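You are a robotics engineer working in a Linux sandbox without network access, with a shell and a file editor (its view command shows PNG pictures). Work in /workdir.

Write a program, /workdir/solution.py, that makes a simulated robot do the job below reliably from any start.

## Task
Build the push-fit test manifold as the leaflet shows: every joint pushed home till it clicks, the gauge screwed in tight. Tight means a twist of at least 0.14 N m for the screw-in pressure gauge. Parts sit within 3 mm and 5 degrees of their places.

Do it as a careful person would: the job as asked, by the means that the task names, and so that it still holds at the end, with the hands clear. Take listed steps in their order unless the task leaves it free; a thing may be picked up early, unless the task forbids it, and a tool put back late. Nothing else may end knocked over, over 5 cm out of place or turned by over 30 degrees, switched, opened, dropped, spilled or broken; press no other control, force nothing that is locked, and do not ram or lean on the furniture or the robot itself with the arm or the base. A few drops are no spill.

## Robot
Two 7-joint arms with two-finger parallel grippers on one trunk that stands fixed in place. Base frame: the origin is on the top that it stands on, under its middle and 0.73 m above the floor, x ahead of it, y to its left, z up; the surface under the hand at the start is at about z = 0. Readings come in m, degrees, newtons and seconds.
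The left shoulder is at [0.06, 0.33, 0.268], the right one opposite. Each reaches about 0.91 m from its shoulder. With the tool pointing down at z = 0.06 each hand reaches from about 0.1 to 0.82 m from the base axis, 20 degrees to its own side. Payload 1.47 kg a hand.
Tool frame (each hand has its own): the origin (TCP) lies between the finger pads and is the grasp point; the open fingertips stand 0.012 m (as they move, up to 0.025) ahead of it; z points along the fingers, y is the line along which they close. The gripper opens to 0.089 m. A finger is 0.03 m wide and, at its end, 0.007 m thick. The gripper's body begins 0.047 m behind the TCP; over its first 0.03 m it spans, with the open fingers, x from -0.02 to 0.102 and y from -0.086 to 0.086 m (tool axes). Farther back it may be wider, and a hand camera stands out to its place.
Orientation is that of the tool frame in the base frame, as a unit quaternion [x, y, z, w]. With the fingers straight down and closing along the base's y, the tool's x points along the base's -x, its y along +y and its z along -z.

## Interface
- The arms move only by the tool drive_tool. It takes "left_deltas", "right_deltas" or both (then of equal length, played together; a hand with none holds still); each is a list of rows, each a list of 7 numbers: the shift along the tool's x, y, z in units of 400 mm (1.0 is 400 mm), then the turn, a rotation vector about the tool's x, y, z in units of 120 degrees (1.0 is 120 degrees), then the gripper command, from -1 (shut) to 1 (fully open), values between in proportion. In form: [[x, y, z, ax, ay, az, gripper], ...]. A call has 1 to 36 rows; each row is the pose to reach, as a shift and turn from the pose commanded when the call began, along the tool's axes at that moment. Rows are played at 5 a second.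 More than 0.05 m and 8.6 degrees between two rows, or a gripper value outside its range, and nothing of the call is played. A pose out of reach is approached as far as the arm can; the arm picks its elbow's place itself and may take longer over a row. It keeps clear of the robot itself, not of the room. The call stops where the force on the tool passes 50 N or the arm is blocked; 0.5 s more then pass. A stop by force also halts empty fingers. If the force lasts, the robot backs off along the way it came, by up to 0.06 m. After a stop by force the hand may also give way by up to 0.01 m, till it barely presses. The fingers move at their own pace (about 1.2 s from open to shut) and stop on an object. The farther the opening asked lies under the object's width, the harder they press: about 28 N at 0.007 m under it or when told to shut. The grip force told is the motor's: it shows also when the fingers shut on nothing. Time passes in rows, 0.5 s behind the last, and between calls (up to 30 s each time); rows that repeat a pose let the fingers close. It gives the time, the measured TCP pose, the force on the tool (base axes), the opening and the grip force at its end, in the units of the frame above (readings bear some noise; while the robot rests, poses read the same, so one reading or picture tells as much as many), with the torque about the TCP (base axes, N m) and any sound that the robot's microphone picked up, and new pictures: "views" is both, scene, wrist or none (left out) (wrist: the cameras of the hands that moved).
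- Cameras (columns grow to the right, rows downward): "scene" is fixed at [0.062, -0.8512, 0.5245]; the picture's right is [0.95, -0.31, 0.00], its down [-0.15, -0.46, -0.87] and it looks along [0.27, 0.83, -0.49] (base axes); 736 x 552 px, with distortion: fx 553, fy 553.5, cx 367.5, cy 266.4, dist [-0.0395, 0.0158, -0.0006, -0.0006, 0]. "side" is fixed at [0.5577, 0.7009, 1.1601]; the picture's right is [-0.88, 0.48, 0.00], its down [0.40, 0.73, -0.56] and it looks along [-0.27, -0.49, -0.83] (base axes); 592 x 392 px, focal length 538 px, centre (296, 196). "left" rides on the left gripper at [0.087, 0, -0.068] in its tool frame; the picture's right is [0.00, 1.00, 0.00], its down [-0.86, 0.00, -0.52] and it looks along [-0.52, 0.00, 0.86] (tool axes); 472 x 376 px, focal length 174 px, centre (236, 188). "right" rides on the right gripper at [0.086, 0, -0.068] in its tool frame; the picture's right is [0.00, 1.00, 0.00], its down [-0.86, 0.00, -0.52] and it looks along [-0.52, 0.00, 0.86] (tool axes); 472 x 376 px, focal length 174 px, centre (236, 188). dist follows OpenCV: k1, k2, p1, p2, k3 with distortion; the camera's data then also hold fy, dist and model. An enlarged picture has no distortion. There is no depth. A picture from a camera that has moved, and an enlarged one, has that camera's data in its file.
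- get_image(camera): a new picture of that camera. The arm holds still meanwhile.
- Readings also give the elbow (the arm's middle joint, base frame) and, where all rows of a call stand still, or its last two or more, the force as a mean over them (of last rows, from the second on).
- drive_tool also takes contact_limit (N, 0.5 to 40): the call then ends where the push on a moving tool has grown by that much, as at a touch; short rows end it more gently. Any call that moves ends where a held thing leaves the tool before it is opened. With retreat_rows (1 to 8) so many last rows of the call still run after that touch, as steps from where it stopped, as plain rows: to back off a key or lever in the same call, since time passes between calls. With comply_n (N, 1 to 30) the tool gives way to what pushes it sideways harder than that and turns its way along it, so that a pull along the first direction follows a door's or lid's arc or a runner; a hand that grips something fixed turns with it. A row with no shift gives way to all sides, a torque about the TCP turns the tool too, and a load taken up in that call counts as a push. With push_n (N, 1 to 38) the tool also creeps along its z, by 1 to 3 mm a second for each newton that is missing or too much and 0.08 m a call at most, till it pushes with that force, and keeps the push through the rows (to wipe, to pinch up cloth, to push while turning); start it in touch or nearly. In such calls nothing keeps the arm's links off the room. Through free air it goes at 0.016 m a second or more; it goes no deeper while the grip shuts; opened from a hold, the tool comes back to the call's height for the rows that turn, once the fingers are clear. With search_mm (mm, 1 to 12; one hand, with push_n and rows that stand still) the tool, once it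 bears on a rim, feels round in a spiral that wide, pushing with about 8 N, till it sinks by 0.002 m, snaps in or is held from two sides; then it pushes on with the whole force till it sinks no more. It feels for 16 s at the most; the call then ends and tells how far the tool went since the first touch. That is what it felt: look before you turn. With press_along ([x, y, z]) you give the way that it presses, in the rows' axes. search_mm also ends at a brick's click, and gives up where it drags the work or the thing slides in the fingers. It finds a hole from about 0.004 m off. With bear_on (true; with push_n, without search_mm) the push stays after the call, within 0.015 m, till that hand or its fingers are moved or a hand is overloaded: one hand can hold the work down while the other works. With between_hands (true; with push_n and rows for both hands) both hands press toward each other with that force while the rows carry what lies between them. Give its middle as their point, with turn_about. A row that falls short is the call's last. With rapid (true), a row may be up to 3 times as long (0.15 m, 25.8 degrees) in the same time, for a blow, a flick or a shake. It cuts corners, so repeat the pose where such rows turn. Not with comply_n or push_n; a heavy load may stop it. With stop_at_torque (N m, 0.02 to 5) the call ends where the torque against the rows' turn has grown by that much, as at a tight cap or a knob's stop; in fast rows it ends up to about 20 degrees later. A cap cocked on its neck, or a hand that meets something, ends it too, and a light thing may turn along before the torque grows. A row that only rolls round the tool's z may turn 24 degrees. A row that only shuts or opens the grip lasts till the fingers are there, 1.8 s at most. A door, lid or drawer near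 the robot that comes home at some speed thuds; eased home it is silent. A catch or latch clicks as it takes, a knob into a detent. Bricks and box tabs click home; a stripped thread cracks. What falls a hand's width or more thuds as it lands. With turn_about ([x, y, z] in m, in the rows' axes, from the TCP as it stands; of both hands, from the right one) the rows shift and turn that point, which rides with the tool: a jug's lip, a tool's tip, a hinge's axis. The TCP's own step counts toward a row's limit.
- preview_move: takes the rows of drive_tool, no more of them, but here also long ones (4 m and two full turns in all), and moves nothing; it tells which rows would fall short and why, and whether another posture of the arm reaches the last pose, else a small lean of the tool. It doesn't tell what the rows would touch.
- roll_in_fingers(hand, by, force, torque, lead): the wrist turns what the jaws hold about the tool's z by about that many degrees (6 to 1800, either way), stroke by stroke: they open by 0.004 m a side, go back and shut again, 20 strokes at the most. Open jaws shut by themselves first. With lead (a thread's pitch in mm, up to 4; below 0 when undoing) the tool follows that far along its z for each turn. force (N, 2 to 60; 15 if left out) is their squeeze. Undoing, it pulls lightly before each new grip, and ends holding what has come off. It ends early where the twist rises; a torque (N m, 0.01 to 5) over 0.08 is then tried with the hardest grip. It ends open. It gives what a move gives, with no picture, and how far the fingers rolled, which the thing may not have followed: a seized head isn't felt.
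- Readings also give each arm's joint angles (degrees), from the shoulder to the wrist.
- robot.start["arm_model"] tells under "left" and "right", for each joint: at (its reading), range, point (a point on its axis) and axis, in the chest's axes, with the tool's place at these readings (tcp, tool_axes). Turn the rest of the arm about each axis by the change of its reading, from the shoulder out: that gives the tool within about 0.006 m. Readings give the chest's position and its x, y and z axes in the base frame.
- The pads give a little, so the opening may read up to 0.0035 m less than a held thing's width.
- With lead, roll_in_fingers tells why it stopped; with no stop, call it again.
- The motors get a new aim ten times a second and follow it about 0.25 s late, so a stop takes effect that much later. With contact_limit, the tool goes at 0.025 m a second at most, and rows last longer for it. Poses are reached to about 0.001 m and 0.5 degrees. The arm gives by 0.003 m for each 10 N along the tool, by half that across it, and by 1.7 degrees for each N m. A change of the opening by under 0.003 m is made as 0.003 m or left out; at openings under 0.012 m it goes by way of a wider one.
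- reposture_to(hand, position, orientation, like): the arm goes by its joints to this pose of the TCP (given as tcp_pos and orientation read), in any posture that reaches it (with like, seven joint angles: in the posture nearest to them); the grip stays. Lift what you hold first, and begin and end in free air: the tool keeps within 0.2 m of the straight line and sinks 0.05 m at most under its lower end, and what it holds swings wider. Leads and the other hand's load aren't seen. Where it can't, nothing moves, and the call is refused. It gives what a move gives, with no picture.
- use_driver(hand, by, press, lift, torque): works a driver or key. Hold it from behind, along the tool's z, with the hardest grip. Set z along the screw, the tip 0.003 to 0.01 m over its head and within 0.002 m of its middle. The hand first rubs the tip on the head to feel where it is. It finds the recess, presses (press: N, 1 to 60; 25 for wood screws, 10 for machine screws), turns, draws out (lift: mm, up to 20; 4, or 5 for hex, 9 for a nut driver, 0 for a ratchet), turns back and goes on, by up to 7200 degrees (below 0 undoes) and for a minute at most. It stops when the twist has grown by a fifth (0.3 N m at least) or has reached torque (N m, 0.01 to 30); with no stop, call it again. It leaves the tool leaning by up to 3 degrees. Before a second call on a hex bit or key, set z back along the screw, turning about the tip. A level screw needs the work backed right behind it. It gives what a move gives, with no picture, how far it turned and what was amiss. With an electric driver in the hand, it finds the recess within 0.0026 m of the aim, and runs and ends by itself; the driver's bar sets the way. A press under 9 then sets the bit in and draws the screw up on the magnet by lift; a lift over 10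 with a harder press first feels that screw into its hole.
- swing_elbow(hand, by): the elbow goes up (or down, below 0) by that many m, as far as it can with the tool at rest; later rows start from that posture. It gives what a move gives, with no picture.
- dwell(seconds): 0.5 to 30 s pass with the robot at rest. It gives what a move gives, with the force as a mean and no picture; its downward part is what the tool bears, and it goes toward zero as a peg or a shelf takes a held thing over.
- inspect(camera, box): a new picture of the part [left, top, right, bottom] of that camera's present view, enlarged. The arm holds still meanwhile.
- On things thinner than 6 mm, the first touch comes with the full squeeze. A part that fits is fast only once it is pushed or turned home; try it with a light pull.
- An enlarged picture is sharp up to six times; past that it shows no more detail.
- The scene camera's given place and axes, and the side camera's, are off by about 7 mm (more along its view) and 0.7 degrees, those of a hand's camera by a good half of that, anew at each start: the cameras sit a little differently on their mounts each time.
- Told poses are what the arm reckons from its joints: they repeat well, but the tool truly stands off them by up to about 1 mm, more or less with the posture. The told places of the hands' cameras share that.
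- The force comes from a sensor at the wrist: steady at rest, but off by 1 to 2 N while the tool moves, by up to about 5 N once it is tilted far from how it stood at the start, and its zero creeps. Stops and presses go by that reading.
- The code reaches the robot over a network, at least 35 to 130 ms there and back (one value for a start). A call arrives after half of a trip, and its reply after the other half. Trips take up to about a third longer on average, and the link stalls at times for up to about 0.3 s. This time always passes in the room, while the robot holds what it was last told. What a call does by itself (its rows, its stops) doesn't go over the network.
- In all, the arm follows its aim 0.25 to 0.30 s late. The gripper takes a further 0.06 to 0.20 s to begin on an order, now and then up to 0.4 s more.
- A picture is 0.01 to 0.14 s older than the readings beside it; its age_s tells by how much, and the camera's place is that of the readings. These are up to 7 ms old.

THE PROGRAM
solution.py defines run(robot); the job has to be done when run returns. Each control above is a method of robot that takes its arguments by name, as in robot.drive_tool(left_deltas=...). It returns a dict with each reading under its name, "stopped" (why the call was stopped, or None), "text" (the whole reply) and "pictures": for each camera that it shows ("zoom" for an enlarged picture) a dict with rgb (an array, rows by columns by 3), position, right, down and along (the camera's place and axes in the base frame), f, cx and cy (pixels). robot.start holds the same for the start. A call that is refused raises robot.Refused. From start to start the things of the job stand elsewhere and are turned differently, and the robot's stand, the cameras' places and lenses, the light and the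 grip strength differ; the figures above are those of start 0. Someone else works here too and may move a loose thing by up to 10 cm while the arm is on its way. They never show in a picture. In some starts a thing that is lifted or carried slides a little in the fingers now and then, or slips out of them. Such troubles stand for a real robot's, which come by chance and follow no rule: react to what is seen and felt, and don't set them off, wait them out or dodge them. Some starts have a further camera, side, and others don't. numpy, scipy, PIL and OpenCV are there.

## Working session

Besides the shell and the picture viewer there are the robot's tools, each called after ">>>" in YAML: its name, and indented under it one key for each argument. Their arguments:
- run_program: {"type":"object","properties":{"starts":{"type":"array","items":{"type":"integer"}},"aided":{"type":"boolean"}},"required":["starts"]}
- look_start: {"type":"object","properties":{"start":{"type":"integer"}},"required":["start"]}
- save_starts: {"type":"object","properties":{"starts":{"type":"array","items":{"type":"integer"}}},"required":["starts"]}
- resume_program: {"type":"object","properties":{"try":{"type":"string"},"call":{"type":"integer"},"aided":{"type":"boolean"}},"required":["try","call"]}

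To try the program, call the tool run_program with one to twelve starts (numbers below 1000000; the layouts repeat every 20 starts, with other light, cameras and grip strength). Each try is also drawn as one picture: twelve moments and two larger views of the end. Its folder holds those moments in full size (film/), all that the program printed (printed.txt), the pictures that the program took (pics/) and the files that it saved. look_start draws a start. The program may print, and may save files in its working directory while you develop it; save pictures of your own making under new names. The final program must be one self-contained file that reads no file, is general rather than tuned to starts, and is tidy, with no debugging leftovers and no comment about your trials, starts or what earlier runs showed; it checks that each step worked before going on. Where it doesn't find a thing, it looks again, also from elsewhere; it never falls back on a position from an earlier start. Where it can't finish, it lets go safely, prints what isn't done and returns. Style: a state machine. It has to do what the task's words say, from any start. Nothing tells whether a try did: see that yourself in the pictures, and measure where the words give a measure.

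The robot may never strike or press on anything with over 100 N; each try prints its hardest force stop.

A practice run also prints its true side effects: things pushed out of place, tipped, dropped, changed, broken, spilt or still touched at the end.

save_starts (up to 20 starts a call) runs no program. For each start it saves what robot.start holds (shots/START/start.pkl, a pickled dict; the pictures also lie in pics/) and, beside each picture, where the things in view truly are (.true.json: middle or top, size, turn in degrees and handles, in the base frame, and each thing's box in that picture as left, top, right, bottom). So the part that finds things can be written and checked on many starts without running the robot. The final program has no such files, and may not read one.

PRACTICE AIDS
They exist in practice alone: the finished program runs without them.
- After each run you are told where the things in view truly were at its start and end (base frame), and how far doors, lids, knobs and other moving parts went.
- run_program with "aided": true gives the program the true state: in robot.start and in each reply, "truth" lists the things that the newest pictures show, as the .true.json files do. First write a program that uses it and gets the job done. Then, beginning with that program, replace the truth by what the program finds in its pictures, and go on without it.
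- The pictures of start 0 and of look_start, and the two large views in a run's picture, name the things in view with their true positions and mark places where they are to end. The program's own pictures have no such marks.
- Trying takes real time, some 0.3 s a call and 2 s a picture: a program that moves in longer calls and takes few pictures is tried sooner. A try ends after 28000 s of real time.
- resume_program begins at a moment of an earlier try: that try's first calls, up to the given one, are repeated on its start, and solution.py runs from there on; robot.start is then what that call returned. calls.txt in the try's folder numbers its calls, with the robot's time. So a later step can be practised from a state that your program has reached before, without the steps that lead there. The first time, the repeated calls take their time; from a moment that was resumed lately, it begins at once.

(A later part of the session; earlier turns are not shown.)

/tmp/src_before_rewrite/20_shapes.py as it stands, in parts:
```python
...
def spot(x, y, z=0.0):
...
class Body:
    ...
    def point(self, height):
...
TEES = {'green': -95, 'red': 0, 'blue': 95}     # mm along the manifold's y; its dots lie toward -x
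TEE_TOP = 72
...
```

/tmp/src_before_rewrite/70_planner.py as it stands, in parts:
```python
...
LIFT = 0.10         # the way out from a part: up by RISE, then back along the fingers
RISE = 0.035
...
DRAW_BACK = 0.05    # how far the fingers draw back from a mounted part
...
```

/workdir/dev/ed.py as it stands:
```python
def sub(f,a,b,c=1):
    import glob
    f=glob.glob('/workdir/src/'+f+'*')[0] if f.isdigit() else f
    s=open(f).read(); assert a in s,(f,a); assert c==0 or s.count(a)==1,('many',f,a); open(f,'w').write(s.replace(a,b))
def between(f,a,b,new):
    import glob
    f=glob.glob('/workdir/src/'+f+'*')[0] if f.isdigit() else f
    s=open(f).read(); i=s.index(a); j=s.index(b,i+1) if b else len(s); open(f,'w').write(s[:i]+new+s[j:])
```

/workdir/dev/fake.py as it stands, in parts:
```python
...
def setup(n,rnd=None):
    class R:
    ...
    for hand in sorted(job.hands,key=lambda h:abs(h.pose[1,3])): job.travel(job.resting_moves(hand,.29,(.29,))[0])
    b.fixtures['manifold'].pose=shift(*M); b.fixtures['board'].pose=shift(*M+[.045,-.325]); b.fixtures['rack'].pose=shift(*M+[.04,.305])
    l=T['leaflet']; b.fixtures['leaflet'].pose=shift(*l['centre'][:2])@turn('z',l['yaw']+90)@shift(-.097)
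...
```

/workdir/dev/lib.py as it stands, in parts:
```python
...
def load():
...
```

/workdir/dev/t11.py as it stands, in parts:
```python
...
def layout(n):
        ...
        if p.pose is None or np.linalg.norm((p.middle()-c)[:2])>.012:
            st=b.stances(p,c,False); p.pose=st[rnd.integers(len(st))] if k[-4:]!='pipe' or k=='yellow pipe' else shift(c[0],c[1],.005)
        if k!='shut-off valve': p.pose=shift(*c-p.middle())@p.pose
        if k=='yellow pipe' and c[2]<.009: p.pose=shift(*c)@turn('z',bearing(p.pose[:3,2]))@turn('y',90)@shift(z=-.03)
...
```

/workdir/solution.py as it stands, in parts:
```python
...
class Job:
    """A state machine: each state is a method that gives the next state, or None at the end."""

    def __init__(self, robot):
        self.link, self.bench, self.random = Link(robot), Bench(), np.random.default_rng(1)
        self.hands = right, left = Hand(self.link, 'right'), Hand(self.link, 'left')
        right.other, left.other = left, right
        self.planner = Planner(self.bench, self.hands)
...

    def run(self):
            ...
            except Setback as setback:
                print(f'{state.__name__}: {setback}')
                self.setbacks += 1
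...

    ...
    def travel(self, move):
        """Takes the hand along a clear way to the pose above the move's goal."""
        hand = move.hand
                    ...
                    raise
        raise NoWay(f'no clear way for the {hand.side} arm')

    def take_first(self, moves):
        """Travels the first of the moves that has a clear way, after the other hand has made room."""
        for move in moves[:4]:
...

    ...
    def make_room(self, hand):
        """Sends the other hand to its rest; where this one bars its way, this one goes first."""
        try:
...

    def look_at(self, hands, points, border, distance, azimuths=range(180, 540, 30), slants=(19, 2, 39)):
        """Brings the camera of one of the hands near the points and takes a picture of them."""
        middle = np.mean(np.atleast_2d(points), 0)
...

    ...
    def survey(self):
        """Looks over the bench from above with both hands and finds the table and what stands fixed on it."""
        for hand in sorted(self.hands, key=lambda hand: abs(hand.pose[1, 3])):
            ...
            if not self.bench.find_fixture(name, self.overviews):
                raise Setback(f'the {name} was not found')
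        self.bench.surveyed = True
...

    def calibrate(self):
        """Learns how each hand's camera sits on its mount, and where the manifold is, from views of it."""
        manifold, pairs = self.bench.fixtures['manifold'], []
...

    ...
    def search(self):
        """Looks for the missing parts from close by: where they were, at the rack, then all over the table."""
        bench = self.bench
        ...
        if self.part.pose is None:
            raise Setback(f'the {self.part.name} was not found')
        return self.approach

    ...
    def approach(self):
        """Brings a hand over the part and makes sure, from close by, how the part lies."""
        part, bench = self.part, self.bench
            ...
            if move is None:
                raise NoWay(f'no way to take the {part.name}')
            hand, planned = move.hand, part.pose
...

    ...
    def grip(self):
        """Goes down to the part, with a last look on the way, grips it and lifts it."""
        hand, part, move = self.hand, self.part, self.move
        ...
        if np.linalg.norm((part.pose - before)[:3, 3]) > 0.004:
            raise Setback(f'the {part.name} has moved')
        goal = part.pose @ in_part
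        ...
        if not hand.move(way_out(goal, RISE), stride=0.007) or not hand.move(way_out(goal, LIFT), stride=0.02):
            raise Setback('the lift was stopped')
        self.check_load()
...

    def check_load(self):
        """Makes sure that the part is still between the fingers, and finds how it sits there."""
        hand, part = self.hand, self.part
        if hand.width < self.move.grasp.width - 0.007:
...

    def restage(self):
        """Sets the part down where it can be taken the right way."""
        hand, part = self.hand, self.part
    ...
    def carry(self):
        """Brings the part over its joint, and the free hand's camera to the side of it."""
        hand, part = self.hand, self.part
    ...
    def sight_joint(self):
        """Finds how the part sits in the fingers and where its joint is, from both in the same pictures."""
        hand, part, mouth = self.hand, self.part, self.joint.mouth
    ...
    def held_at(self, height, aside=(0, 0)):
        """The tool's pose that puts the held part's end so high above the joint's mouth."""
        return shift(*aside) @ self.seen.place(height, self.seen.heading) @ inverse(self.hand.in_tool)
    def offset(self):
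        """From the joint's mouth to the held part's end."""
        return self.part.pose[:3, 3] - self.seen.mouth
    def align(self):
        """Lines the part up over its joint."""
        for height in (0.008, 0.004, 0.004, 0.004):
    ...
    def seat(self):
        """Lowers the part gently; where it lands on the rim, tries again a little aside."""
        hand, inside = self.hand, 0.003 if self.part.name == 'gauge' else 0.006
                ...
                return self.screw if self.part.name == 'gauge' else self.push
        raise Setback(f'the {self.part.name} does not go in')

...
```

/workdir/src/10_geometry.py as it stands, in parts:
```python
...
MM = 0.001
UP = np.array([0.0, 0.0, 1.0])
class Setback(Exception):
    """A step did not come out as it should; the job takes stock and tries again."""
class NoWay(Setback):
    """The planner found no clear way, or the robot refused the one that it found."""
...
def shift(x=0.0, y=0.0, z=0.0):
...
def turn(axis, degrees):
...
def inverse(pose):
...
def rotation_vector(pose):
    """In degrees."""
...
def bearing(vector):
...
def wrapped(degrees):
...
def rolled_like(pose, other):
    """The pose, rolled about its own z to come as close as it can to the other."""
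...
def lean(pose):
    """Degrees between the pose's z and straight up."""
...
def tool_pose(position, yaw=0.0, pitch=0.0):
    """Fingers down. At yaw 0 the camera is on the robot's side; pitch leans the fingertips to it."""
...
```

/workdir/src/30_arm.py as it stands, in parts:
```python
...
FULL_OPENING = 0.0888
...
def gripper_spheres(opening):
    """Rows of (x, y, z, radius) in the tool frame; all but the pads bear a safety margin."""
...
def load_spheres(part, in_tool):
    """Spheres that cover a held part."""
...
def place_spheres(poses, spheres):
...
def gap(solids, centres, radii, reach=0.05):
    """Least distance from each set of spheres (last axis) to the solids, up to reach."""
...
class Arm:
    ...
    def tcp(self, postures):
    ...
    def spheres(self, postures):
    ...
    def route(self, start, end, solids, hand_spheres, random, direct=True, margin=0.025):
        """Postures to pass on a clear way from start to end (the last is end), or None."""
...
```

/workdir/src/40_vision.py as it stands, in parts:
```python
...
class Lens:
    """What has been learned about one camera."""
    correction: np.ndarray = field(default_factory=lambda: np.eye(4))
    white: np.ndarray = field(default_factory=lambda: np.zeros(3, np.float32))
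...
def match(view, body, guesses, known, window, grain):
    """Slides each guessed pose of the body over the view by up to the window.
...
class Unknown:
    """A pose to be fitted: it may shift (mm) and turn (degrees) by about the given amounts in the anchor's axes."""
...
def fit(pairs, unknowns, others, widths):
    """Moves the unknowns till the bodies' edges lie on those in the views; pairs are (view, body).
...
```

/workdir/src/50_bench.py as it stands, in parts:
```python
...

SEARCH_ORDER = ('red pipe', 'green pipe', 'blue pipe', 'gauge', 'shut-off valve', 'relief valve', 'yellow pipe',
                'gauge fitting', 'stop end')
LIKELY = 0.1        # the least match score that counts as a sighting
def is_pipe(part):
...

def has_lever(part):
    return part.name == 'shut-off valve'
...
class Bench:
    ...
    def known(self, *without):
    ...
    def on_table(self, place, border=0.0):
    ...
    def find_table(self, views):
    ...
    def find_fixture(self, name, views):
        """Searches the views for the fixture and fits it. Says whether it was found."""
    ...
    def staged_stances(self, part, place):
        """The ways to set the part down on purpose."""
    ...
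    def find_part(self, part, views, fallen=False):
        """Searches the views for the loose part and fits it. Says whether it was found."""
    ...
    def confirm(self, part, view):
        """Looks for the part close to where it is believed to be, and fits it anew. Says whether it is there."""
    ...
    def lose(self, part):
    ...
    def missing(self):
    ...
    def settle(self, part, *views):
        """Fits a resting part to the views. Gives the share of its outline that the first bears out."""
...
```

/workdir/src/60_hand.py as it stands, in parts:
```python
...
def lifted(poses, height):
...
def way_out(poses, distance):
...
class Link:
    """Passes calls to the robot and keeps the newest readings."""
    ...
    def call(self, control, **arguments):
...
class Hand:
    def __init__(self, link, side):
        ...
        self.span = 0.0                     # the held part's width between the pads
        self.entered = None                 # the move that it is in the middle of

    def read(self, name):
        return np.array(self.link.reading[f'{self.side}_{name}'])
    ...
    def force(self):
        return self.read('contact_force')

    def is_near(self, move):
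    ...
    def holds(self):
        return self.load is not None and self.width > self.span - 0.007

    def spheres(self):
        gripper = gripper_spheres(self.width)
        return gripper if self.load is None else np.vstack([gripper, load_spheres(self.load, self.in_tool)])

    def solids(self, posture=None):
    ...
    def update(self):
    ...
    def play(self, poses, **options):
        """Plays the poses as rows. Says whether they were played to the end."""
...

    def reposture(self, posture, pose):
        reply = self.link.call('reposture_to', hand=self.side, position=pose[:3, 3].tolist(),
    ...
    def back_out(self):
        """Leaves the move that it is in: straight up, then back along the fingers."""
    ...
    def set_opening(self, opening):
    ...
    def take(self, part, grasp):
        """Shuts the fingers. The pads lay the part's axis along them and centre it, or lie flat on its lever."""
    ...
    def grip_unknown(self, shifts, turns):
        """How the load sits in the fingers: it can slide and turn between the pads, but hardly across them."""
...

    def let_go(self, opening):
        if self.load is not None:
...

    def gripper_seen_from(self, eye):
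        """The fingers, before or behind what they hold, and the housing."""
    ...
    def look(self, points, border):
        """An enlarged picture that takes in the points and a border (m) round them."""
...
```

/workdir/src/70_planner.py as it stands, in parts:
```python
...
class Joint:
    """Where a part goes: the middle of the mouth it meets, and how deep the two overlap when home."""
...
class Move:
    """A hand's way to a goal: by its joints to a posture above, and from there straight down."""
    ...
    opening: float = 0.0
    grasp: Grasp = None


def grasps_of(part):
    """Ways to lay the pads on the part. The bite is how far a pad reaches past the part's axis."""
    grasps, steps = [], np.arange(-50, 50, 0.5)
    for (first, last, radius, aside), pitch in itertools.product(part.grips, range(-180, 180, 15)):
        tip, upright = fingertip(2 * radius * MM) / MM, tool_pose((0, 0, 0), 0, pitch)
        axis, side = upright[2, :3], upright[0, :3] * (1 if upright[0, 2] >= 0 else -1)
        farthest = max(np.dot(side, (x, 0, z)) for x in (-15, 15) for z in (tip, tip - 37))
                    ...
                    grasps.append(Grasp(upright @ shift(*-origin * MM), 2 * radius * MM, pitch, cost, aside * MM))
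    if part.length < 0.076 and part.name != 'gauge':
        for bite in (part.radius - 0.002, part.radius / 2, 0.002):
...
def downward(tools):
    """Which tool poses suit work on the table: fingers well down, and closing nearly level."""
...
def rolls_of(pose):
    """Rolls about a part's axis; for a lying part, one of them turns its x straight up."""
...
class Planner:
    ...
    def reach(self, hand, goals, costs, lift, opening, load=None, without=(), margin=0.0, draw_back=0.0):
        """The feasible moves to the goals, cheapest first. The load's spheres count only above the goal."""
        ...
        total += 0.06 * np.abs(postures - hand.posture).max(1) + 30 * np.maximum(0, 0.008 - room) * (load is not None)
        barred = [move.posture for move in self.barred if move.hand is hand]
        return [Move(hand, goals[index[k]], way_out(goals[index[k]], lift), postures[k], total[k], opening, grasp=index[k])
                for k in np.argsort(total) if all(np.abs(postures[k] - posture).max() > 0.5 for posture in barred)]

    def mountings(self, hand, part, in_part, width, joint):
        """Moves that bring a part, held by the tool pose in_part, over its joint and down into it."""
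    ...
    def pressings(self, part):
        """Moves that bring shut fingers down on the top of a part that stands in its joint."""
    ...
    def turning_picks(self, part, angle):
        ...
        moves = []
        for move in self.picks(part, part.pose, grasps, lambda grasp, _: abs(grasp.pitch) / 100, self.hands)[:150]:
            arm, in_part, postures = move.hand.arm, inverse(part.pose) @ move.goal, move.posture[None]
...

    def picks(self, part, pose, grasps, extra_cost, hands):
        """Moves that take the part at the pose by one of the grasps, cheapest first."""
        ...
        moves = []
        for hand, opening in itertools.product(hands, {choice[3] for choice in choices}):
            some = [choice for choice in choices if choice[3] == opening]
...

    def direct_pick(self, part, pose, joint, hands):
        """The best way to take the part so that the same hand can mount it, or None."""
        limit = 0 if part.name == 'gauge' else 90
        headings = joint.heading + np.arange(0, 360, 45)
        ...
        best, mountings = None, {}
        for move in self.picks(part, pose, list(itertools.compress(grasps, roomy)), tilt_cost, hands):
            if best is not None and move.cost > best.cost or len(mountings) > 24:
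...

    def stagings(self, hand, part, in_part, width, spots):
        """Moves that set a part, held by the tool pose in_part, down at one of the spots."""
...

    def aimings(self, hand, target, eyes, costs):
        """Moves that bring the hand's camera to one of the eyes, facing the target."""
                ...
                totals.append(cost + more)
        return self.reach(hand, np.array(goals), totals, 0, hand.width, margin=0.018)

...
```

```bash
cd /workdir && cat > src/80_job.py <<'EOF'


# ---------------------------------------------------------------------------
# The job
# ---------------------------------------------------------------------------

# The leaflet's steps: each part, and the tee or part that it goes into or onto.
STEPS = (('red pipe', 'red'), ('blue pipe', 'blue'), ('green pipe', 'green'), ('gauge fitting', 'red pipe'),
         ('gauge', 'gauge fitting'), ('relief valve', 'green pipe'), ('shut-off valve', 'blue pipe'),
         ('yellow pipe', 'shut-off valve'), ('stop end', 'yellow pipe'))
SOCKET_DEPTH, THREAD_DEPTH = 0.020, 0.011
TIGHT = 0.2             # N m; the task asks for 0.14 at least
HARDEST_PUSH = 37       # N
SIDEWAYS_GIVE = 0.15 * MM   # how far the arm gives for each newton across the tool
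MOST_SETBACKS = 12      # for one step


class Job:
    """A state machine: each state is a method that gives the next state, or None at the end.

    survey > calibrate > for each step: [search >] approach > grip [> set_down > approach > grip]
    > carry > align > seat > push or screw > release > check [> press or twist > check] > ... > finish.
    A setback in any state leads to recover, and too many of them to give_up.
    """

    def __init__(self, robot):
        self.link, self.bench, self.random = Link(robot), Bench(), np.random.default_rng(1)
        self.hands = right, left = Hand(self.link, 'right'), Hand(self.link, 'left')
        right.other, left.other = left, right
        self.planner = Planner(self.bench, self.hands)
        self.overviews, self.setbacks = [], 0
        self.part = self.host = self.joint = None   # the step in hand
        self.hand = self.watcher = None             # who does it, and who looks on from the side
        self.view = None                            # the newest picture of the part where it lies
        self.staging = False                        # the part has to be set down and taken anew
        self.seen = None                            # the joint as the working hand finds it
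        self.seated = self.fast = False             # the part stands in its joint; it has clicked or is tight

    def run(self):
        state = self.survey
        while state is not None:
            try:
                state = state()
            except Setback as setback:
                print(f'{state.__name__}: {setback}')
                self.setbacks += 1
                state = self.recover if self.setbacks <= MOST_SETBACKS else self.give_up

    # ----- getting about -----

    def travel(self, move):
        """Takes the hand along a clear way to the pose above the move's goal."""
        hand = move.hand
        hand.entered = None
        if hand.load is None:
            hand.set_opening(min(move.opening, hand.opening))
        for direct in (True, False, False):
            solids = self.bench.solids(hand.load) + hand.other.solids() + hand.other.arm.berth
            way = hand.arm.route(hand.posture, move.posture, solids, hand.spheres(), self.random, direct)
            if way is None:
                break
            with suppress(NoWay):
                for posture in way[:-1]:
                    hand.reposture(posture, hand.arm.tcp(posture))
                hand.reposture(move.posture, move.above)
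                hand.opening = move.opening if hand.load is None else hand.opening
                hand.entered = move
                return hand.move(move.above)
        raise NoWay(f'no clear way for the {hand.side} arm')

    def take_first(self, moves):
        """Travels the first of the moves that has a clear way, after the other hand has made room."""
        for move in itertools.islice(filter(self.planner.allows, moves), 4):
            with suppress(NoWay):
                self.make_room(move.hand)
                self.travel(move)
                return move
            self.planner.barred.append(move)
        raise NoWay('no way to get a hand there')

    def rest(self, hand):
        if hand.load is None and hand.rest is not None and np.abs(hand.posture - hand.rest).max() > 0.15:
            pose = hand.arm.tcp(hand.rest)
            self.travel(Move(hand, pose, pose, hand.rest, 0, hand.opening))

    def make_room(self, hand):
        """Sends the other hand to its rest; where this one bars its way, this one goes first."""
        try:
            self.rest(hand.other)
        except NoWay:
            self.rest(hand)
            self.rest(hand.other)

    def look_at(self, hands, points, border, distance, azimuths=range(180, 540, 30), slants=(19, 2, 39)):
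        """Brings the camera of one of the hands near the points and takes a picture of them."""
        middle = np.mean(np.atleast_2d(points), 0)
        moves = [move for hand in hands for move in self.planner.viewpoints(hand, middle, distance, azimuths, slants)]
        return self.take_first(sorted(moves, key=lambda move: move.cost)).hand.look(points, border)

    # ----- states: finding things -----

    def survey(self):
        """Looks over the bench from above with both hands and finds the table and what stands fixed on it."""
        for hand in sorted(self.hands, key=lambda hand: abs(hand.pose[1, 3])):
            self.travel(self.planner.perch(hand, 0.29 + 0.01 * (self.setbacks % 4), (0.29, 0.33, 0.25)))
        self.overviews = [hand.overview() for hand in self.hands]
        self.bench.find_table(self.overviews)
        for name in self.bench.fixtures:
            if not self.bench.find_fixture(name, self.overviews):
                raise Setback(f'the {name} was not found')
        self.bench.surveyed = True
        for hand in self.hands:
            hand.rest = self.planner.perch(hand, 0.22, (0.52, 0.48, 0.44, 0.40)).posture
        return self.calibrate

    def calibrate(self):
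        """Learns how each hand's camera sits on its mount, and where the manifold is, from views of it."""
        manifold, pairs = self.bench.fixtures['manifold'], []
        tees = carry(manifold.pose, np.array([(x, y, z) for y in TEES.values() for x, z in ((0, TEE_TOP), (-31, 20))]) * MM)
        for hand, overview in zip(self.hands, self.overviews):
            outward, views = np.sign(hand.arm.shoulder[1]), [overview]
            for azimuth in (190, 280, 10):
                views.append(self.look_at([hand], tees, 0.02, 0.27, outward * (azimuth + np.array([0, -15, 15, -30, 30]))))
            pairs += [(view, manifold) for view in views]
        for widths in ((6, 3, 1.5), (1, 0.6)):
            fit(pairs, [Unknown(hand.lens, 'correction', 4, 0.5) for hand in self.hands]
                + [Unknown(manifold, 'pose', (6, 6, 0), (0, 0, 1), manifold.pose)], [], widths)
        for name in ('board', 'rack', 'leaflet'):
            body = self.bench.fixtures[name]
            fit([(view, body) for view in self.overviews], [Unknown(body, 'pose', (8, 8, 0), (0, 0, 2), body.pose)],
                self.bench.known(), (5, 2.5, 1.2))
        for part in self.bench.missing():
            self.bench.find_part(part, self.overviews)
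        return self.next_step

    def next_step(self):
        self.setbacks, self.seated, self.fast = 0, False, False
        self.planner.barred.clear()
        if len(self.bench.mounted) == len(STEPS):
            return self.finish
        name, host = STEPS[len(self.bench.mounted)]
        manifold, self.part = self.bench.fixtures['manifold'], self.bench.parts[name]
        self.host = self.bench.parts.get(host, manifold)
        mouth = (manifold.pose @ spot(0, TEES[host], TEE_TOP))[:3, 3] if host in TEES else self.host.point(self.host.length)
        self.joint = Joint(mouth, THREAD_DEPTH if is_gauge(self.part) else SOCKET_DEPTH, bearing(-manifold.pose[:3, 0]))
        return self.search if self.bench.missing() else self.approach

    def search(self):
        """Looks for the missing parts from close by: where they were, at the rack, then all over the table."""
        bench = self.bench
        places = [(place, (19, 2, 39)) for name, place in bench.last_seen.items() if bench.parts[name].pose is None]
        if any(map(is_pipe, bench.missing())):
            places.append((bench.fixtures['rack'].point(0.05), (44, 30)))
        grid = [np.array([x, y, 0]) for x in (0.08, 0.26, 0.44) for y in (-0.16, 0.16, -0.36, 0.36, 0, -0.55, 0.55)]
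        grid.sort(key=lambda place: np.linalg.norm(place - bench.last_seen.get(self.part.name, place)))
        places += [(place, (19, 2, 39)) for place in grid if bench.on_table(place)]
        for turned, (place, slants) in itertools.product((0, 150), places):
            if not bench.missing() or turned and self.part.pose is not None:
                break
            with suppress(NoWay):
                view = self.look_at(self.hands, place, 0.125, 0.3, turned + np.arange(180, 540, 30), slants)
                for part in bench.missing():
                    bench.find_part(part, [view], fallen=part.name in bench.last_seen or turned > 0)
        if self.part.pose is None:
            self.setbacks += 4
            raise Setback(f'the {self.part.name} was not found')
        return self.approach

    # ----- states: taking a part -----

    def approach(self):
        """Brings a hand over the part and makes sure, from close by, how the part lies."""
        part = self.part
        for _ in range(8):
            move = self.planner.direct_pick(part, part.pose, self.joint)
            self.staging = move is None
            move = move or self.planner.staging_pick(part)
            if move is None:
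                self.planner.barred.clear()
                raise NoWay(f'no way to take the {part.name}')
            with suppress(NoWay):
                self.hand, planned = self.take_first([move]).hand, part.pose
                self.examine()
                distance, degrees = move.follow(part, planned)
                if distance < 0.002 and degrees < 4:
                    return self.grip
                self.hand.entered = None
        raise Setback(f'the {part.name} could not be approached')

    def examine(self):
        part = self.part
        self.view = self.hand.look(part.middle(), part.length / 2 + 0.03)
        if not self.bench.confirm(part, self.view):
            raise Setback(f'the {part.name} is no longer where it was')

    def grip(self):
        """Goes down to the part, with a last look on the way, grips it and lifts it."""
        hand, part = self.hand, self.part
        move, planned = hand.entered, part.pose
        hand.go(way_out(move.goal, RISE), stride=0.02, rest=1)
        support = self.bench.settle(part, hand.look(part.middle(), part.length / 2 + 0.01), self.view)
        if support < 0.3 or np.linalg.norm((part.pose - planned)[:3, 3]) > 0.004:
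            part.pose = planned
            raise Setback(f'the {part.name} has moved')
        move.follow(part, planned)
        self.close_in()
        if not hand.back_out():
            raise Setback('the lift was stopped')
        self.check_load()
        return self.set_down if self.staging else self.carry

    def close_in(self):
        hand, move = self.hand, self.hand.entered
        hand.go(lifted(move.goal, 0.028))
        hand.go(move.goal, stride=0.003, contact_limit=6)
        hand.take(self.part, move.grasp)

    def check_load(self):
        """Makes sure that the part is still between the fingers, and finds how it sits there.
        Says whether it sits as before."""
        hand, part = self.hand, self.part
        hand.confirm_hold()
        view, before = hand.look([part.point(0), part.point(part.length)], 0.015), hand.in_tool
        fits = []
        for shifts, turns, widths in ((0.5, 0.7, (1.2, 0.6, 0.3)), (5, 10, (5, 2.5, 1.2, 0.6, 0.3))):
            hand.in_tool = before
            hand.update()
            fits.append((fit([(view, part)], [hand.grip_unknown(shifts, turns)], [], widths)[0], hand.in_tool))
        hand.in_tool = fits[fits[1][0] > fits[0][0] + 0.08][1]
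        hand.update()
        ends = np.outer((0, part.length), UP)
        return np.linalg.norm(carry(hand.in_tool, ends) - carry(before, ends), axis=1).max() < 0.0025

    def bring(self, plan):
        """Carries the part by one of the planned moves, and plans anew if it has slid on the way."""
        for _ in range(3):
            move = self.take_first(plan())
            if self.check_load():
                break
        return move

    def set_down(self):
        """Sets the part down where it can be taken the right way."""
        self.put_on_table(lambda: self.planner.useful_stagings(self.hand, self.joint))
        self.examine()
        return self.approach

    def put_on_table(self, plan):
        hand = self.hand
        move = self.bring(plan)
        hand.go(way_out(move.goal, RISE), stride=0.02)
        hand.go(lifted(move.goal, 0.008), stride=0.01)
        hand.move(lifted(move.goal, -0.005), stride=0.001, contact_limit=3)
        hand.confirm_hold()
        hand.let_go(move.opening)
        hand.back_out()

    # ----- states: mounting it -----

    def carry(self):
        """Brings the part over its joint, and the free hand's camera to the side of it."""
        hand, part = self.hand, self.part
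        self.bring(lambda: self.planner.mountings(hand, part, inverse(hand.in_tool), hand.span, self.joint))
        self.watcher = None
        with suppress(NoWay):
            self.watcher = self.take_first(self.planner.side_views(hand, self.host, self.joint)).hand
        return self.align

    def sight_joint(self):
        """Finds how the part sits in the fingers and where its joint is, from both in the same pictures."""
        hand, part, mouth = self.hand, self.part, self.joint.mouth
        hand.confirm_hold()
        points = [part.point(0), part.point(min(part.length, 0.05)), mouth, mouth - 0.015 * UP]
        views = [each.look(points, part.radius + 0.008) for each in (hand, self.watcher) if each is not None]
        host = replace(self.host)
        loosely = 3 if len(views) > 1 else 0.7
        unknowns = [hand.grip_unknown(loosely, loosely), Unknown(host, 'pose', (1, 1, 0.7), 0, shift(*mouth))]
        unknowns += [Unknown(view, 'told', slack, 0.12, view.told) for view, slack in zip(views, (0.3, 1.5))]
        fit([(view, body) for view in views for body in (part, host)], unknowns,
            self.bench.known(self.host) + [host], (2.5, 1.2, 0.6, 0.3))
        heading = bearing(part.pose[:3, 0])
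        if has_lever(part) and abs(wrapped(heading - self.joint.heading)) < 7:
            heading = self.joint.heading
        self.seen = Joint(carry(host.pose @ inverse(self.host.pose), mouth), self.joint.depth, heading)

    def held_at(self, height, aside=(0, 0)):
        """The tool's pose that puts the held part's end so high above the joint's mouth."""
        return shift(*aside) @ self.seen.place(height, self.seen.heading) @ inverse(self.hand.in_tool)

    def offset(self):
        """From the joint's mouth to the held part's end."""
        return self.part.pose[:3, 3] - self.seen.mouth

    def align(self):
        """Lines the part up over its joint."""
        for height in (0.008, 0.004, 0.004, 0.004):
            self.sight_joint()
            if self.offset()[2] < 0.01 and np.linalg.norm(self.offset()[:2]) < 0.001 and lean(self.part.pose) < 1.2:
                break
            self.hand.go(self.held_at(height), stride=0.01, rest=1)
        return self.seat

    def seat(self):
        """Lowers the part gently; where it lands on the rim, tries again a little aside."""
        hand, inside = self.hand, 0.003 if is_gauge(self.part) else 0.006
        self.link.clicks = 0
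        for aside in [(0, 0)] + [(turn('z', angle) @ spot(1.5, 0))[:2, 3] for angle in range(0, 360, 60)]:
            hand.go(self.held_at(0.003, aside), stride=0.01, rest=1)
            hand.tare()
            hand.move(self.held_at(-inside - 0.003, aside), stride=0.001, contact_limit=9)
            hand.confirm_hold()
            if self.offset()[2] < -inside:
                return self.screw if is_gauge(self.part) else self.push
        raise Setback(f'the {self.part.name} does not go in')

    def bear_down(self, lowest):
        """Pushes straight down, harder step by step, till the joint clicks or the tool is down at the lowest height."""
        hand = self.hand
        for _ in range(16):
            if self.link.clicks or hand.force[2] > HARDEST_PUSH or hand.pose[2, 3] < lowest:
                break
            hand.move(shift(*SIDEWAYS_GIVE * hand.force[:2], -0.002) @ hand.aim)
        self.fast = self.link.clicks > 0
        hand.move(hand.pose, stride=0.005)

    def push(self):
        """Pushes the part home as far as the grip allows: it may slide between the pads first."""
        hand, home = self.hand, self.held_at(-self.joint.depth)[2, 3]
        hand.move(lifted(hand.aim, home - hand.aim[2, 3]), stride=0.002, contact_limit=15)
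        self.bear_down(home - 0.0035)
        return self.release

    def screw(self):
        """Rolls the gauge in between the fingers till the twist has risen to the torque asked for."""
        hand = self.hand
        self.leave_in_joint()
        self.make_room(hand)
        for _ in range(5):
            stopped = hand.roll(by=1800, lead=1.4, torque=TIGHT, force=25)
            if stopped:
                self.fast = 'torque asked' in stopped
                break
        return self.release

    def leave_in_joint(self):
        part, self.seated = self.part, True
        part.pose = self.joint.place(-self.joint.depth, bearing(part.pose[:3, 0]))
        part.sunk = self.joint.depth * (is_pipe(part) or is_gauge(part))
        self.hand.let_go()

    def release(self):
        hand = self.hand
        move, hand.entered = hand.entered, None
        self.leave_in_joint()
        hand.set_opening(move.opening)
        hand.go(hand.aim @ shift(z=-DRAW_BACK), stride=0.015)
        return self.check

    def check(self):
        """Sees to what the part in its joint still lacks. A click tells that a push fit is home;
        the gauge's height, the lever's heading and a part that has not clicked are looked at."""
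        part = self.part
        if not self.fast or is_gauge(part) or has_lever(part):
            proud = self.view_mounted(part, self.host, self.joint)
            if proud is None and not self.fast:
                self.seated = False
                self.bench.lose(part)
                raise Setback(f'the {part.name} is not in its joint')
        if not self.fast:
            return self.twist if is_gauge(part) else self.press
        if has_lever(part) and abs(self.lever_error()) > 2:
            return self.twist
        self.bench.mounted.append(part.name)
        return self.next_step

    def lever_error(self):
        return wrapped(self.joint.heading - bearing(self.part.pose[:3, 0]))

    def view_mounted(self, part, host, joint):
        """How far the part stands proud of its place, or None if it is not seen there. Notes its heading."""
        headings = range(0, 360, 10) if has_lever(part) else (0,)
        for first in (0, 90, -90):
            azimuths = bearing(part.pose[:3, 0]) * has_lever(part) + first + np.array([0, -30, 30, -60, 60, -90, 90, -135, 135])
            view = self.look_at(self.hands, [joint.mouth, part.point(part.length)], 0.03, 0.22, azimuths, (55, 68, 40))
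            guesses = [joint.place(height * MM - joint.depth, heading) for height in (0, 4, 8, 12) for heading in headings]
            found, base = replace(part, front=2), replace(host)
            found.pose = match(view, found, guesses, self.bench.known(part), 0.002, 0.0007)[0][1]
            support = fit([(view, found), (view, base)], [Unknown(found, 'pose', (1, 1, 3), (1, 1, 6), found.pose),
                                                          Unknown(view, 'told', 1.0, 0.12, view.told)],
                          self.bench.known(part, host) + [base, found], (2.5, 1.2, 0.6, 0.3))[0]
            if support > 0.4:
                part.pose = joint.place(-joint.depth, bearing(found.pose[:3, 0]))
                return (found.pose - part.pose)[2, 3]
        return None

    def press(self):
        """Presses on the part's top with shut fingers till the joint clicks."""
        move = self.take_first(self.planner.pressings(self.part))
        hand = self.hand = move.hand
        self.link.clicks = 0
        hand.go(lifted(move.goal, 0.02), stride=0.015, rest=1)
        hand.tare()
        if hand.move(lifted(move.goal, -0.005), stride=0.002, contact_limit=5):
            raise Setback(f'the fingers did not meet the {self.part.name}')
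        self.bear_down(move.goal[2, 3] - 0.004)
        hand.back_out()
        if not self.fast:
            self.planner.barred.append(move)
            raise Setback(f'the {self.part.name} did not click')
        return self.check

    def twist(self):
        """Takes the part anew where it stands: to swivel the valve till its lever faces the dots, or to go on screwing."""
        part = self.part
        for share in (1, 0.5, 0.25):
            angle = share * self.lever_error() * has_lever(part)
            moves = self.planner.turning_picks(part, angle)
            if moves:
                break
        move = self.take_first(moves)
        hand = self.hand = move.hand
        hand.go(way_out(move.goal, RISE), stride=0.02)
        self.close_in()
        if is_gauge(part):
            return self.screw
        axis, start = shift(*part.pose[:3, 3]), hand.aim
        arc = [axis @ turn('z', step) @ inverse(axis) @ start for step in np.linspace(0, angle, 3 + int(abs(angle) / 5))]
        hand.play(arc[1:] + arc[-1:])
        move.goal, move.above = hand.aim, way_out(hand.aim, LIFT)
        self.leave_in_joint()
        hand.set_opening(move.opening)
        hand.back_out()
        self.setbacks += 1
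        return self.check if self.setbacks <= MOST_SETBACKS else self.give_up

    # ----- states: when things go wrong, and the end -----

    def get_clear(self):
        """Notes a part that has fallen, and takes the hands out of whatever they are in."""
        for hand in self.hands:
            if hand.load is not None and self.seated:
                self.leave_in_joint()
            elif hand.load is not None and not hand.holds():
                self.bench.lose(hand.load)
                hand.let_go()
            if hand.entered is not None:
                if hand.load is None:
                    hand.set_opening(hand.entered.opening)
                hand.back_out()

    def recover(self):
        """Goes on from where the step has got to. A grip that keeps failing is given up for a new one."""
        self.get_clear()
        if self.part is None:
            return self.survey
        if self.seated:
            return self.check
        if self.hand is not None and self.hand.load is not None:
            self.check_load()
            return self.set_down if (self.staging or self.setbacks % 4 >= 2) and self.setbacks % 4 else self.carry
        return self.search if self.part.pose is None else self.approach

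    def give_up(self):
        with suppress(Setback):
            self.get_clear()
        if self.hand is not None and self.hand.load is not None:
            self.planner.barred.clear()
            with suppress(Setback):
                self.put_on_table(lambda: self.planner.stagings(self.hand))
        return self.finish

    def finish(self):
        for hand in self.hands + self.hands[:1]:
            with suppress(Setback):
                self.rest(hand)
        undone = [name for name, _ in STEPS if name not in self.bench.mounted]
        print('Not done: ' + ', '.join(undone) if undone else 'The manifold is built.')


def run(robot):
    Job(robot).run()
EOF
python - <<'EOF'
import sys; sys.path.insert(0,'dev')
from ed import *
sub('50','''def has_lever(part):''','''def is_gauge(part):
    return part.name == 'gauge'


def has_lever(part):''')
sub('60','''        self.entered = None                 # the move that it is in the middle of
''','''        self.entered = None                 # the move that it is in the middle of
        self.idle_force = np.zeros(3)       # what the force sensor reads in free air
''')
sub('60','''        return self.read('contact_force')
''','''        return self.read('contact_force') - self.idle_force

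    def tare(self):
        self.idle_force = self.read('contact_force')
''')
sub('60','''        return self.load is not None and self.width > self.span - 0.007
''','''        return self.load is not None and self.width > self.span - 0.007

    def confirm_hold(self):
        if not self.holds():
            raise Setback(f'the {self.load.name} slipped out')
''')
sub('60','''    def reposture(self, posture, pose):''','''    def go(self, goal, **options):
        """A move that has to arrive."""
        if not self.move(goal, **options):
            raise Setback(f'the {self.side} hand was stopped short: {self.link.reading["stopped"] or "out of reach"}')

    def roll(self, **options):
        """Rolls what is between the fingers. Gives the reason why that stopped, or None."""
        reply = self.link.call('roll_in_fingers', hand=self.side, **options)
        self.aim, self.opening = self.pose, self.width
        return reply['stopped']

    def reposture(self, posture, pose):''')
between('60','    def let_go(self, opening):','    def gripper_seen_from','''    def let_go(self, opening=None):
        """Counts the load as gone, and opens the fingers if an opening is given."""
        if self.load is not None:
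            self.load.front = 0
        self.load = self.in_tool = None
        self.set_opening(opening or self.opening)

''')
sub('70','''    grasp: Grasp = None

''','''    grasp: Grasp = None

    def follow(self, part, planned):
        """Goes along with the part from its planned pose to its present one. Gives how far, in metres and degrees."""
        change = (part.pose if has_lever(part) else rolled_like(part.pose, planned)) @ inverse(planned)
        self.goal, self.above = change @ self.goal, way_out(change @ self.goal, LIFT)
        return np.linalg.norm(carry(change, part.middle()) - part.middle()), np.linalg.norm(rotation_vector(change))

''')
sub('70','''        barred = [move.posture for move in self.barred if move.hand is hand]
        return [Move(hand, goals[index[k]], way_out(goals[index[k]], lift), postures[k], total[k], opening, grasp=index[k])
                for k in np.argsort(total) if all(np.abs(postures[k] - posture).max() > 0.5 for posture in barred)]
''','''        moves = [Move(hand, goals[index[k]], way_out(goals[index[k]], lift), postures[k], total[k], opening, index[k])
                 for k in np.argsort(total)]
        return list(filter(self.allows, moves))

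    def allows(self, move):
        return all(np.abs(move.posture - other.posture).max() > 0.5 for other in self.barred if other.hand is move.hand)

    def perch(self, hand, x, ys):
        """A move to high above the table on the hand's own side, at the first of the distances ys that will do."""
        outward = np.sign(hand.arm.shoulder[1])
        goals = np.array([tool_pose((x, outward * y, height), outward * yaw, 14)
                          for y in ys for height in (0.43, 0.47) for yaw in (15, 30, 45)])
        moves = self.reach(hand, goals, 0.1 * np.arange(len(goals)), 0, FULL_OPENING, margin=0.01)
        if not moves:
            raise NoWay(f'no place for the {hand.side} hand to wait')
        return moves[0]
''')
sub('70',"def picks(self, part, pose, grasps, extra_cost, hands):","def picks(self, part, pose, grasps, extra_cost):")
sub('70',"itertools.product(hands, {choice[3]","itertools.product(self.hands, {choice[3]")
sub('70',"lambda grasp, _: abs(grasp.pitch) / 100, self.hands)","lambda grasp, _: abs(grasp.pitch) / 100)")
sub('70',"def direct_pick(self, part, pose, joint, hands):","def direct_pick(self, part, pose, joint):")
sub('70',"roomy)), tilt_cost, hands):","roomy)), tilt_cost):")
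sub('70',"limit = 0 if part.name == 'gauge' else 90","limit = 0 if is_gauge(part) else 90")
sub('70',"part.name != 'gauge':","not is_gauge(part):")
between('70','    def stagings(','    def aimings(','''    def placings(self, hand, part, in_part, width, spots):
        """Moves that set a part, held by the tool pose in_part, down at one of the spots."""
        stances = [stance for place in spots for stance in self.bench.staged_stances(part, place)]
        levered, opening = has_lever(part), min(width + 0.016, FULL_OPENING)
        poses = np.reshape([stance @ roll for stance in stances for roll in rolls_of(stance)], (-1, 4, 4))
        tools, gripper = poses @ in_part, gripper_spheres(opening)
        keep = downward(tools) & (np.abs(tools[:, 2, 1]) < 0.13) & ((poses[:, 2, 0] > -0.3) | (not levered))
        poses, tools = poses[keep], tools[keep]
        keep = gap(self.bench.solids(part), place_spheres(tools, gripper), gripper[:, 3]) > -0.001
        poses, tools = poses[keep], tools[keep]
        costs = 1 + tools[:, 2, 2] + levered * np.abs(poses[:, 2, 0]) + 0.5 * (poses[:, 2, 2] < 0.7)
        return self.reach(hand, tools, costs, LIFT, opening, load_spheres(part, inverse(in_part)), (part,), -0.001)

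    def stagings(self, hand):
        return self.placings(hand, hand.load, inverse(hand.in_tool), hand.span, self.staging_spots(hand.load))

    def useful_stagings(self, hand, joint):
        """Moves that set the held part down so that some hand can then take and mount it, the best first."""
        tried, useful = [], []
        for move in self.stagings(hand):
            pose = move.goal @ hand.in_tool
            if any(np.linalg.norm(pose[:3, 3] - other[:3, 3]) < 0.07 and pose[:3, 2] @ other[:3, 2] > 0.8 for other in tried):
                continue
            tried.append(pose)
            follow_up = self.direct_pick(hand.load, pose, joint)
            if follow_up is not None:
                move.cost += follow_up.cost - 0.35 * hand.is_near(move)
                useful.append(move)
            if len(useful) > 2 or len(tried) > 14:
                break
        return sorted(useful, key=lambda move: move.cost)

    def staging_pick(self, part):
        """The best way to take a part that has to be set down and taken anew, or None."""
        spots, tried = self.staging_spots(part), set()
        for move in self.picks(part, part.pose, self.grasps[part.name], lambda _, tool: 1 + tool[2, 2]):
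            if (move.hand, move.grasp) not in tried and len(tried) < 20:
                tried.add((move.hand, move.grasp))
                if self.placings(move.hand, part, inverse(part.pose) @ move.goal, move.grasp.width, spots):
                    return move
        return None

''')
sub('70',"return self.reach(hand, np.array(goals), totals, 0, hand.width, margin=0.018)","return self.reach(hand, np.array(goals), totals, 0, max(hand.opening, 0.04), margin=0.018)")
EOF
cat dev/t11.py; cat dev/lib.py; cat dev/fake.py | head -70
```

```text
from fake import *
store=pickle.load(open('dev/layouts.pkl','rb'))
def layout(n):
    job,T,M=setup(n); b=job.bench; rnd=np.random.default_rng(n)
    for k,p in b.parts.items():
        c=np.array(T[TN[k]]['centre']); p.pose=store[n%20].get(k)
        if p.pose is None or np.linalg.norm((p.middle()-c)[:2])>.012:
            st=b.stances(p,c,False); p.pose=st[rnd.integers(len(st))] if k[-4:]!='pipe' or k=='yellow pipe' else shift(c[0],c[1],.005)
        if k!='shut-off valve': p.pose=shift(*c-p.middle())@p.pose
        if k=='yellow pipe' and c[2]<.009: p.pose=shift(*c)@turn('z',bearing(p.pose[:3,2]))@turn('y',90)@shift(z=-.03)
    return job,T,M
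if __name__=='__main__':
  for n in map(int,sys.argv[1:]):
    job,T,M=layout(n); b=job.bench; pl=job.planner; out=[]; t0=time.time()
    for name,host in STEPS:
        job.next_step(); p,j=job.part,job.joint
        mv=pl.direct_pick(p,p.pose,j,job.hands)
        if mv: out.append(f'{name[:3]} {mv.hand.side[0]}{mv.grasp.pitch} {mv.cost:.1f}')
        else:
            mv=pl.staging_pick(p,job.hands)
            st=mv and pl.useful_staging(mv.hand,p,inverse(p.pose)@mv.goal,mv.grasp.width,j)
            out.append(f'{name[:3]} '+(f'STAGE({mv.hand.side[0]}{mv.grasp.pitch} {mv.cost:.1f}{"" if st else " NOPLACE"})' if mv else 'NONE'))
        p.pose=j.place(-j.depth,180.); b.mounted.append(name)
    print(n,' | '.join(out),round(time.time()-t0),flush=True)
import glob,sys,types
def source(extra=()):
    return ''.join(open(f).read() for f in sorted(glob.glob('/workdir/src/*.py'))+list(extra))
def load():
    m=types.ModuleType('sol'); sys.modules['sol']=m
    for f in sorted(glob.glob('/workdir/src/*.py')): exec(compile(open(f).read(),f,'exec'),m.__dict__)
    return m
"""kinematic stand-in robot for planner checks"""
import sys,pickle,time,json,glob; sys.path.insert(0,'/workdir/dev')
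from t_v2 import *
def setup(n,rnd=None):
    class R:
        Refused=KeyError; start=pickle.load(open(f'/workdir/shots/{n%20}/start.pkl','rb'))
        def reposture_to(s,hand,position,orientation,like):
            s.legs+=1; return {'text':'','stopped':None,hand+'_tcp_pos':position,hand+'_orientation':orientation,hand+'_joint angles':like}
        legs=0
    job=Job(R()); T=truth(n); b=job.bench
    M=np.array(T['red-taped copper pipe']['centre'][:2])-[.08,.335]
    for hand in sorted(job.hands,key=lambda h:abs(h.pose[1,3])): job.travel(job.resting_moves(hand,.29,(.29,))[0])
    b.fixtures['manifold'].pose=shift(*M); b.fixtures['board'].pose=shift(*M+[.045,-.325]); b.fixtures['rack'].pose=shift(*M+[.04,.305])
    l=T['leaflet']; b.fixtures['leaflet'].pose=shift(*l['centre'][:2])@turn('z',l['yaw']+90)@shift(-.097)
    b.extent=np.array([M+[-.335,-.655],M+[.44,.655]]); b.surveyed=True
    for hand in job.hands: hand.rest=job.resting_moves(hand,.22,(.52,.48,.44,.4))[0].posture
    return job,T,M
if __name__=='__main__':
    for n in range(20):
        t=time.time(); job,T,M=setup(n); out=[job.link.robot.legs]
        for hand in job.hands:
            o=np.sign(hand.arm.shoulder[1])
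            for yaw in (10,100,190):
                mv=job.planner.viewpoints(hand,np.r_[M,.046],.27,o*(yaw+np.array([0,-15,15,-30,30]))); l=job.link.robot.legs
                m=job.take_first(mv); out.append((round(float(m.cost),2),job.link.robot.legs-l))
        print(n,out,round(time.time()-t,1))
```

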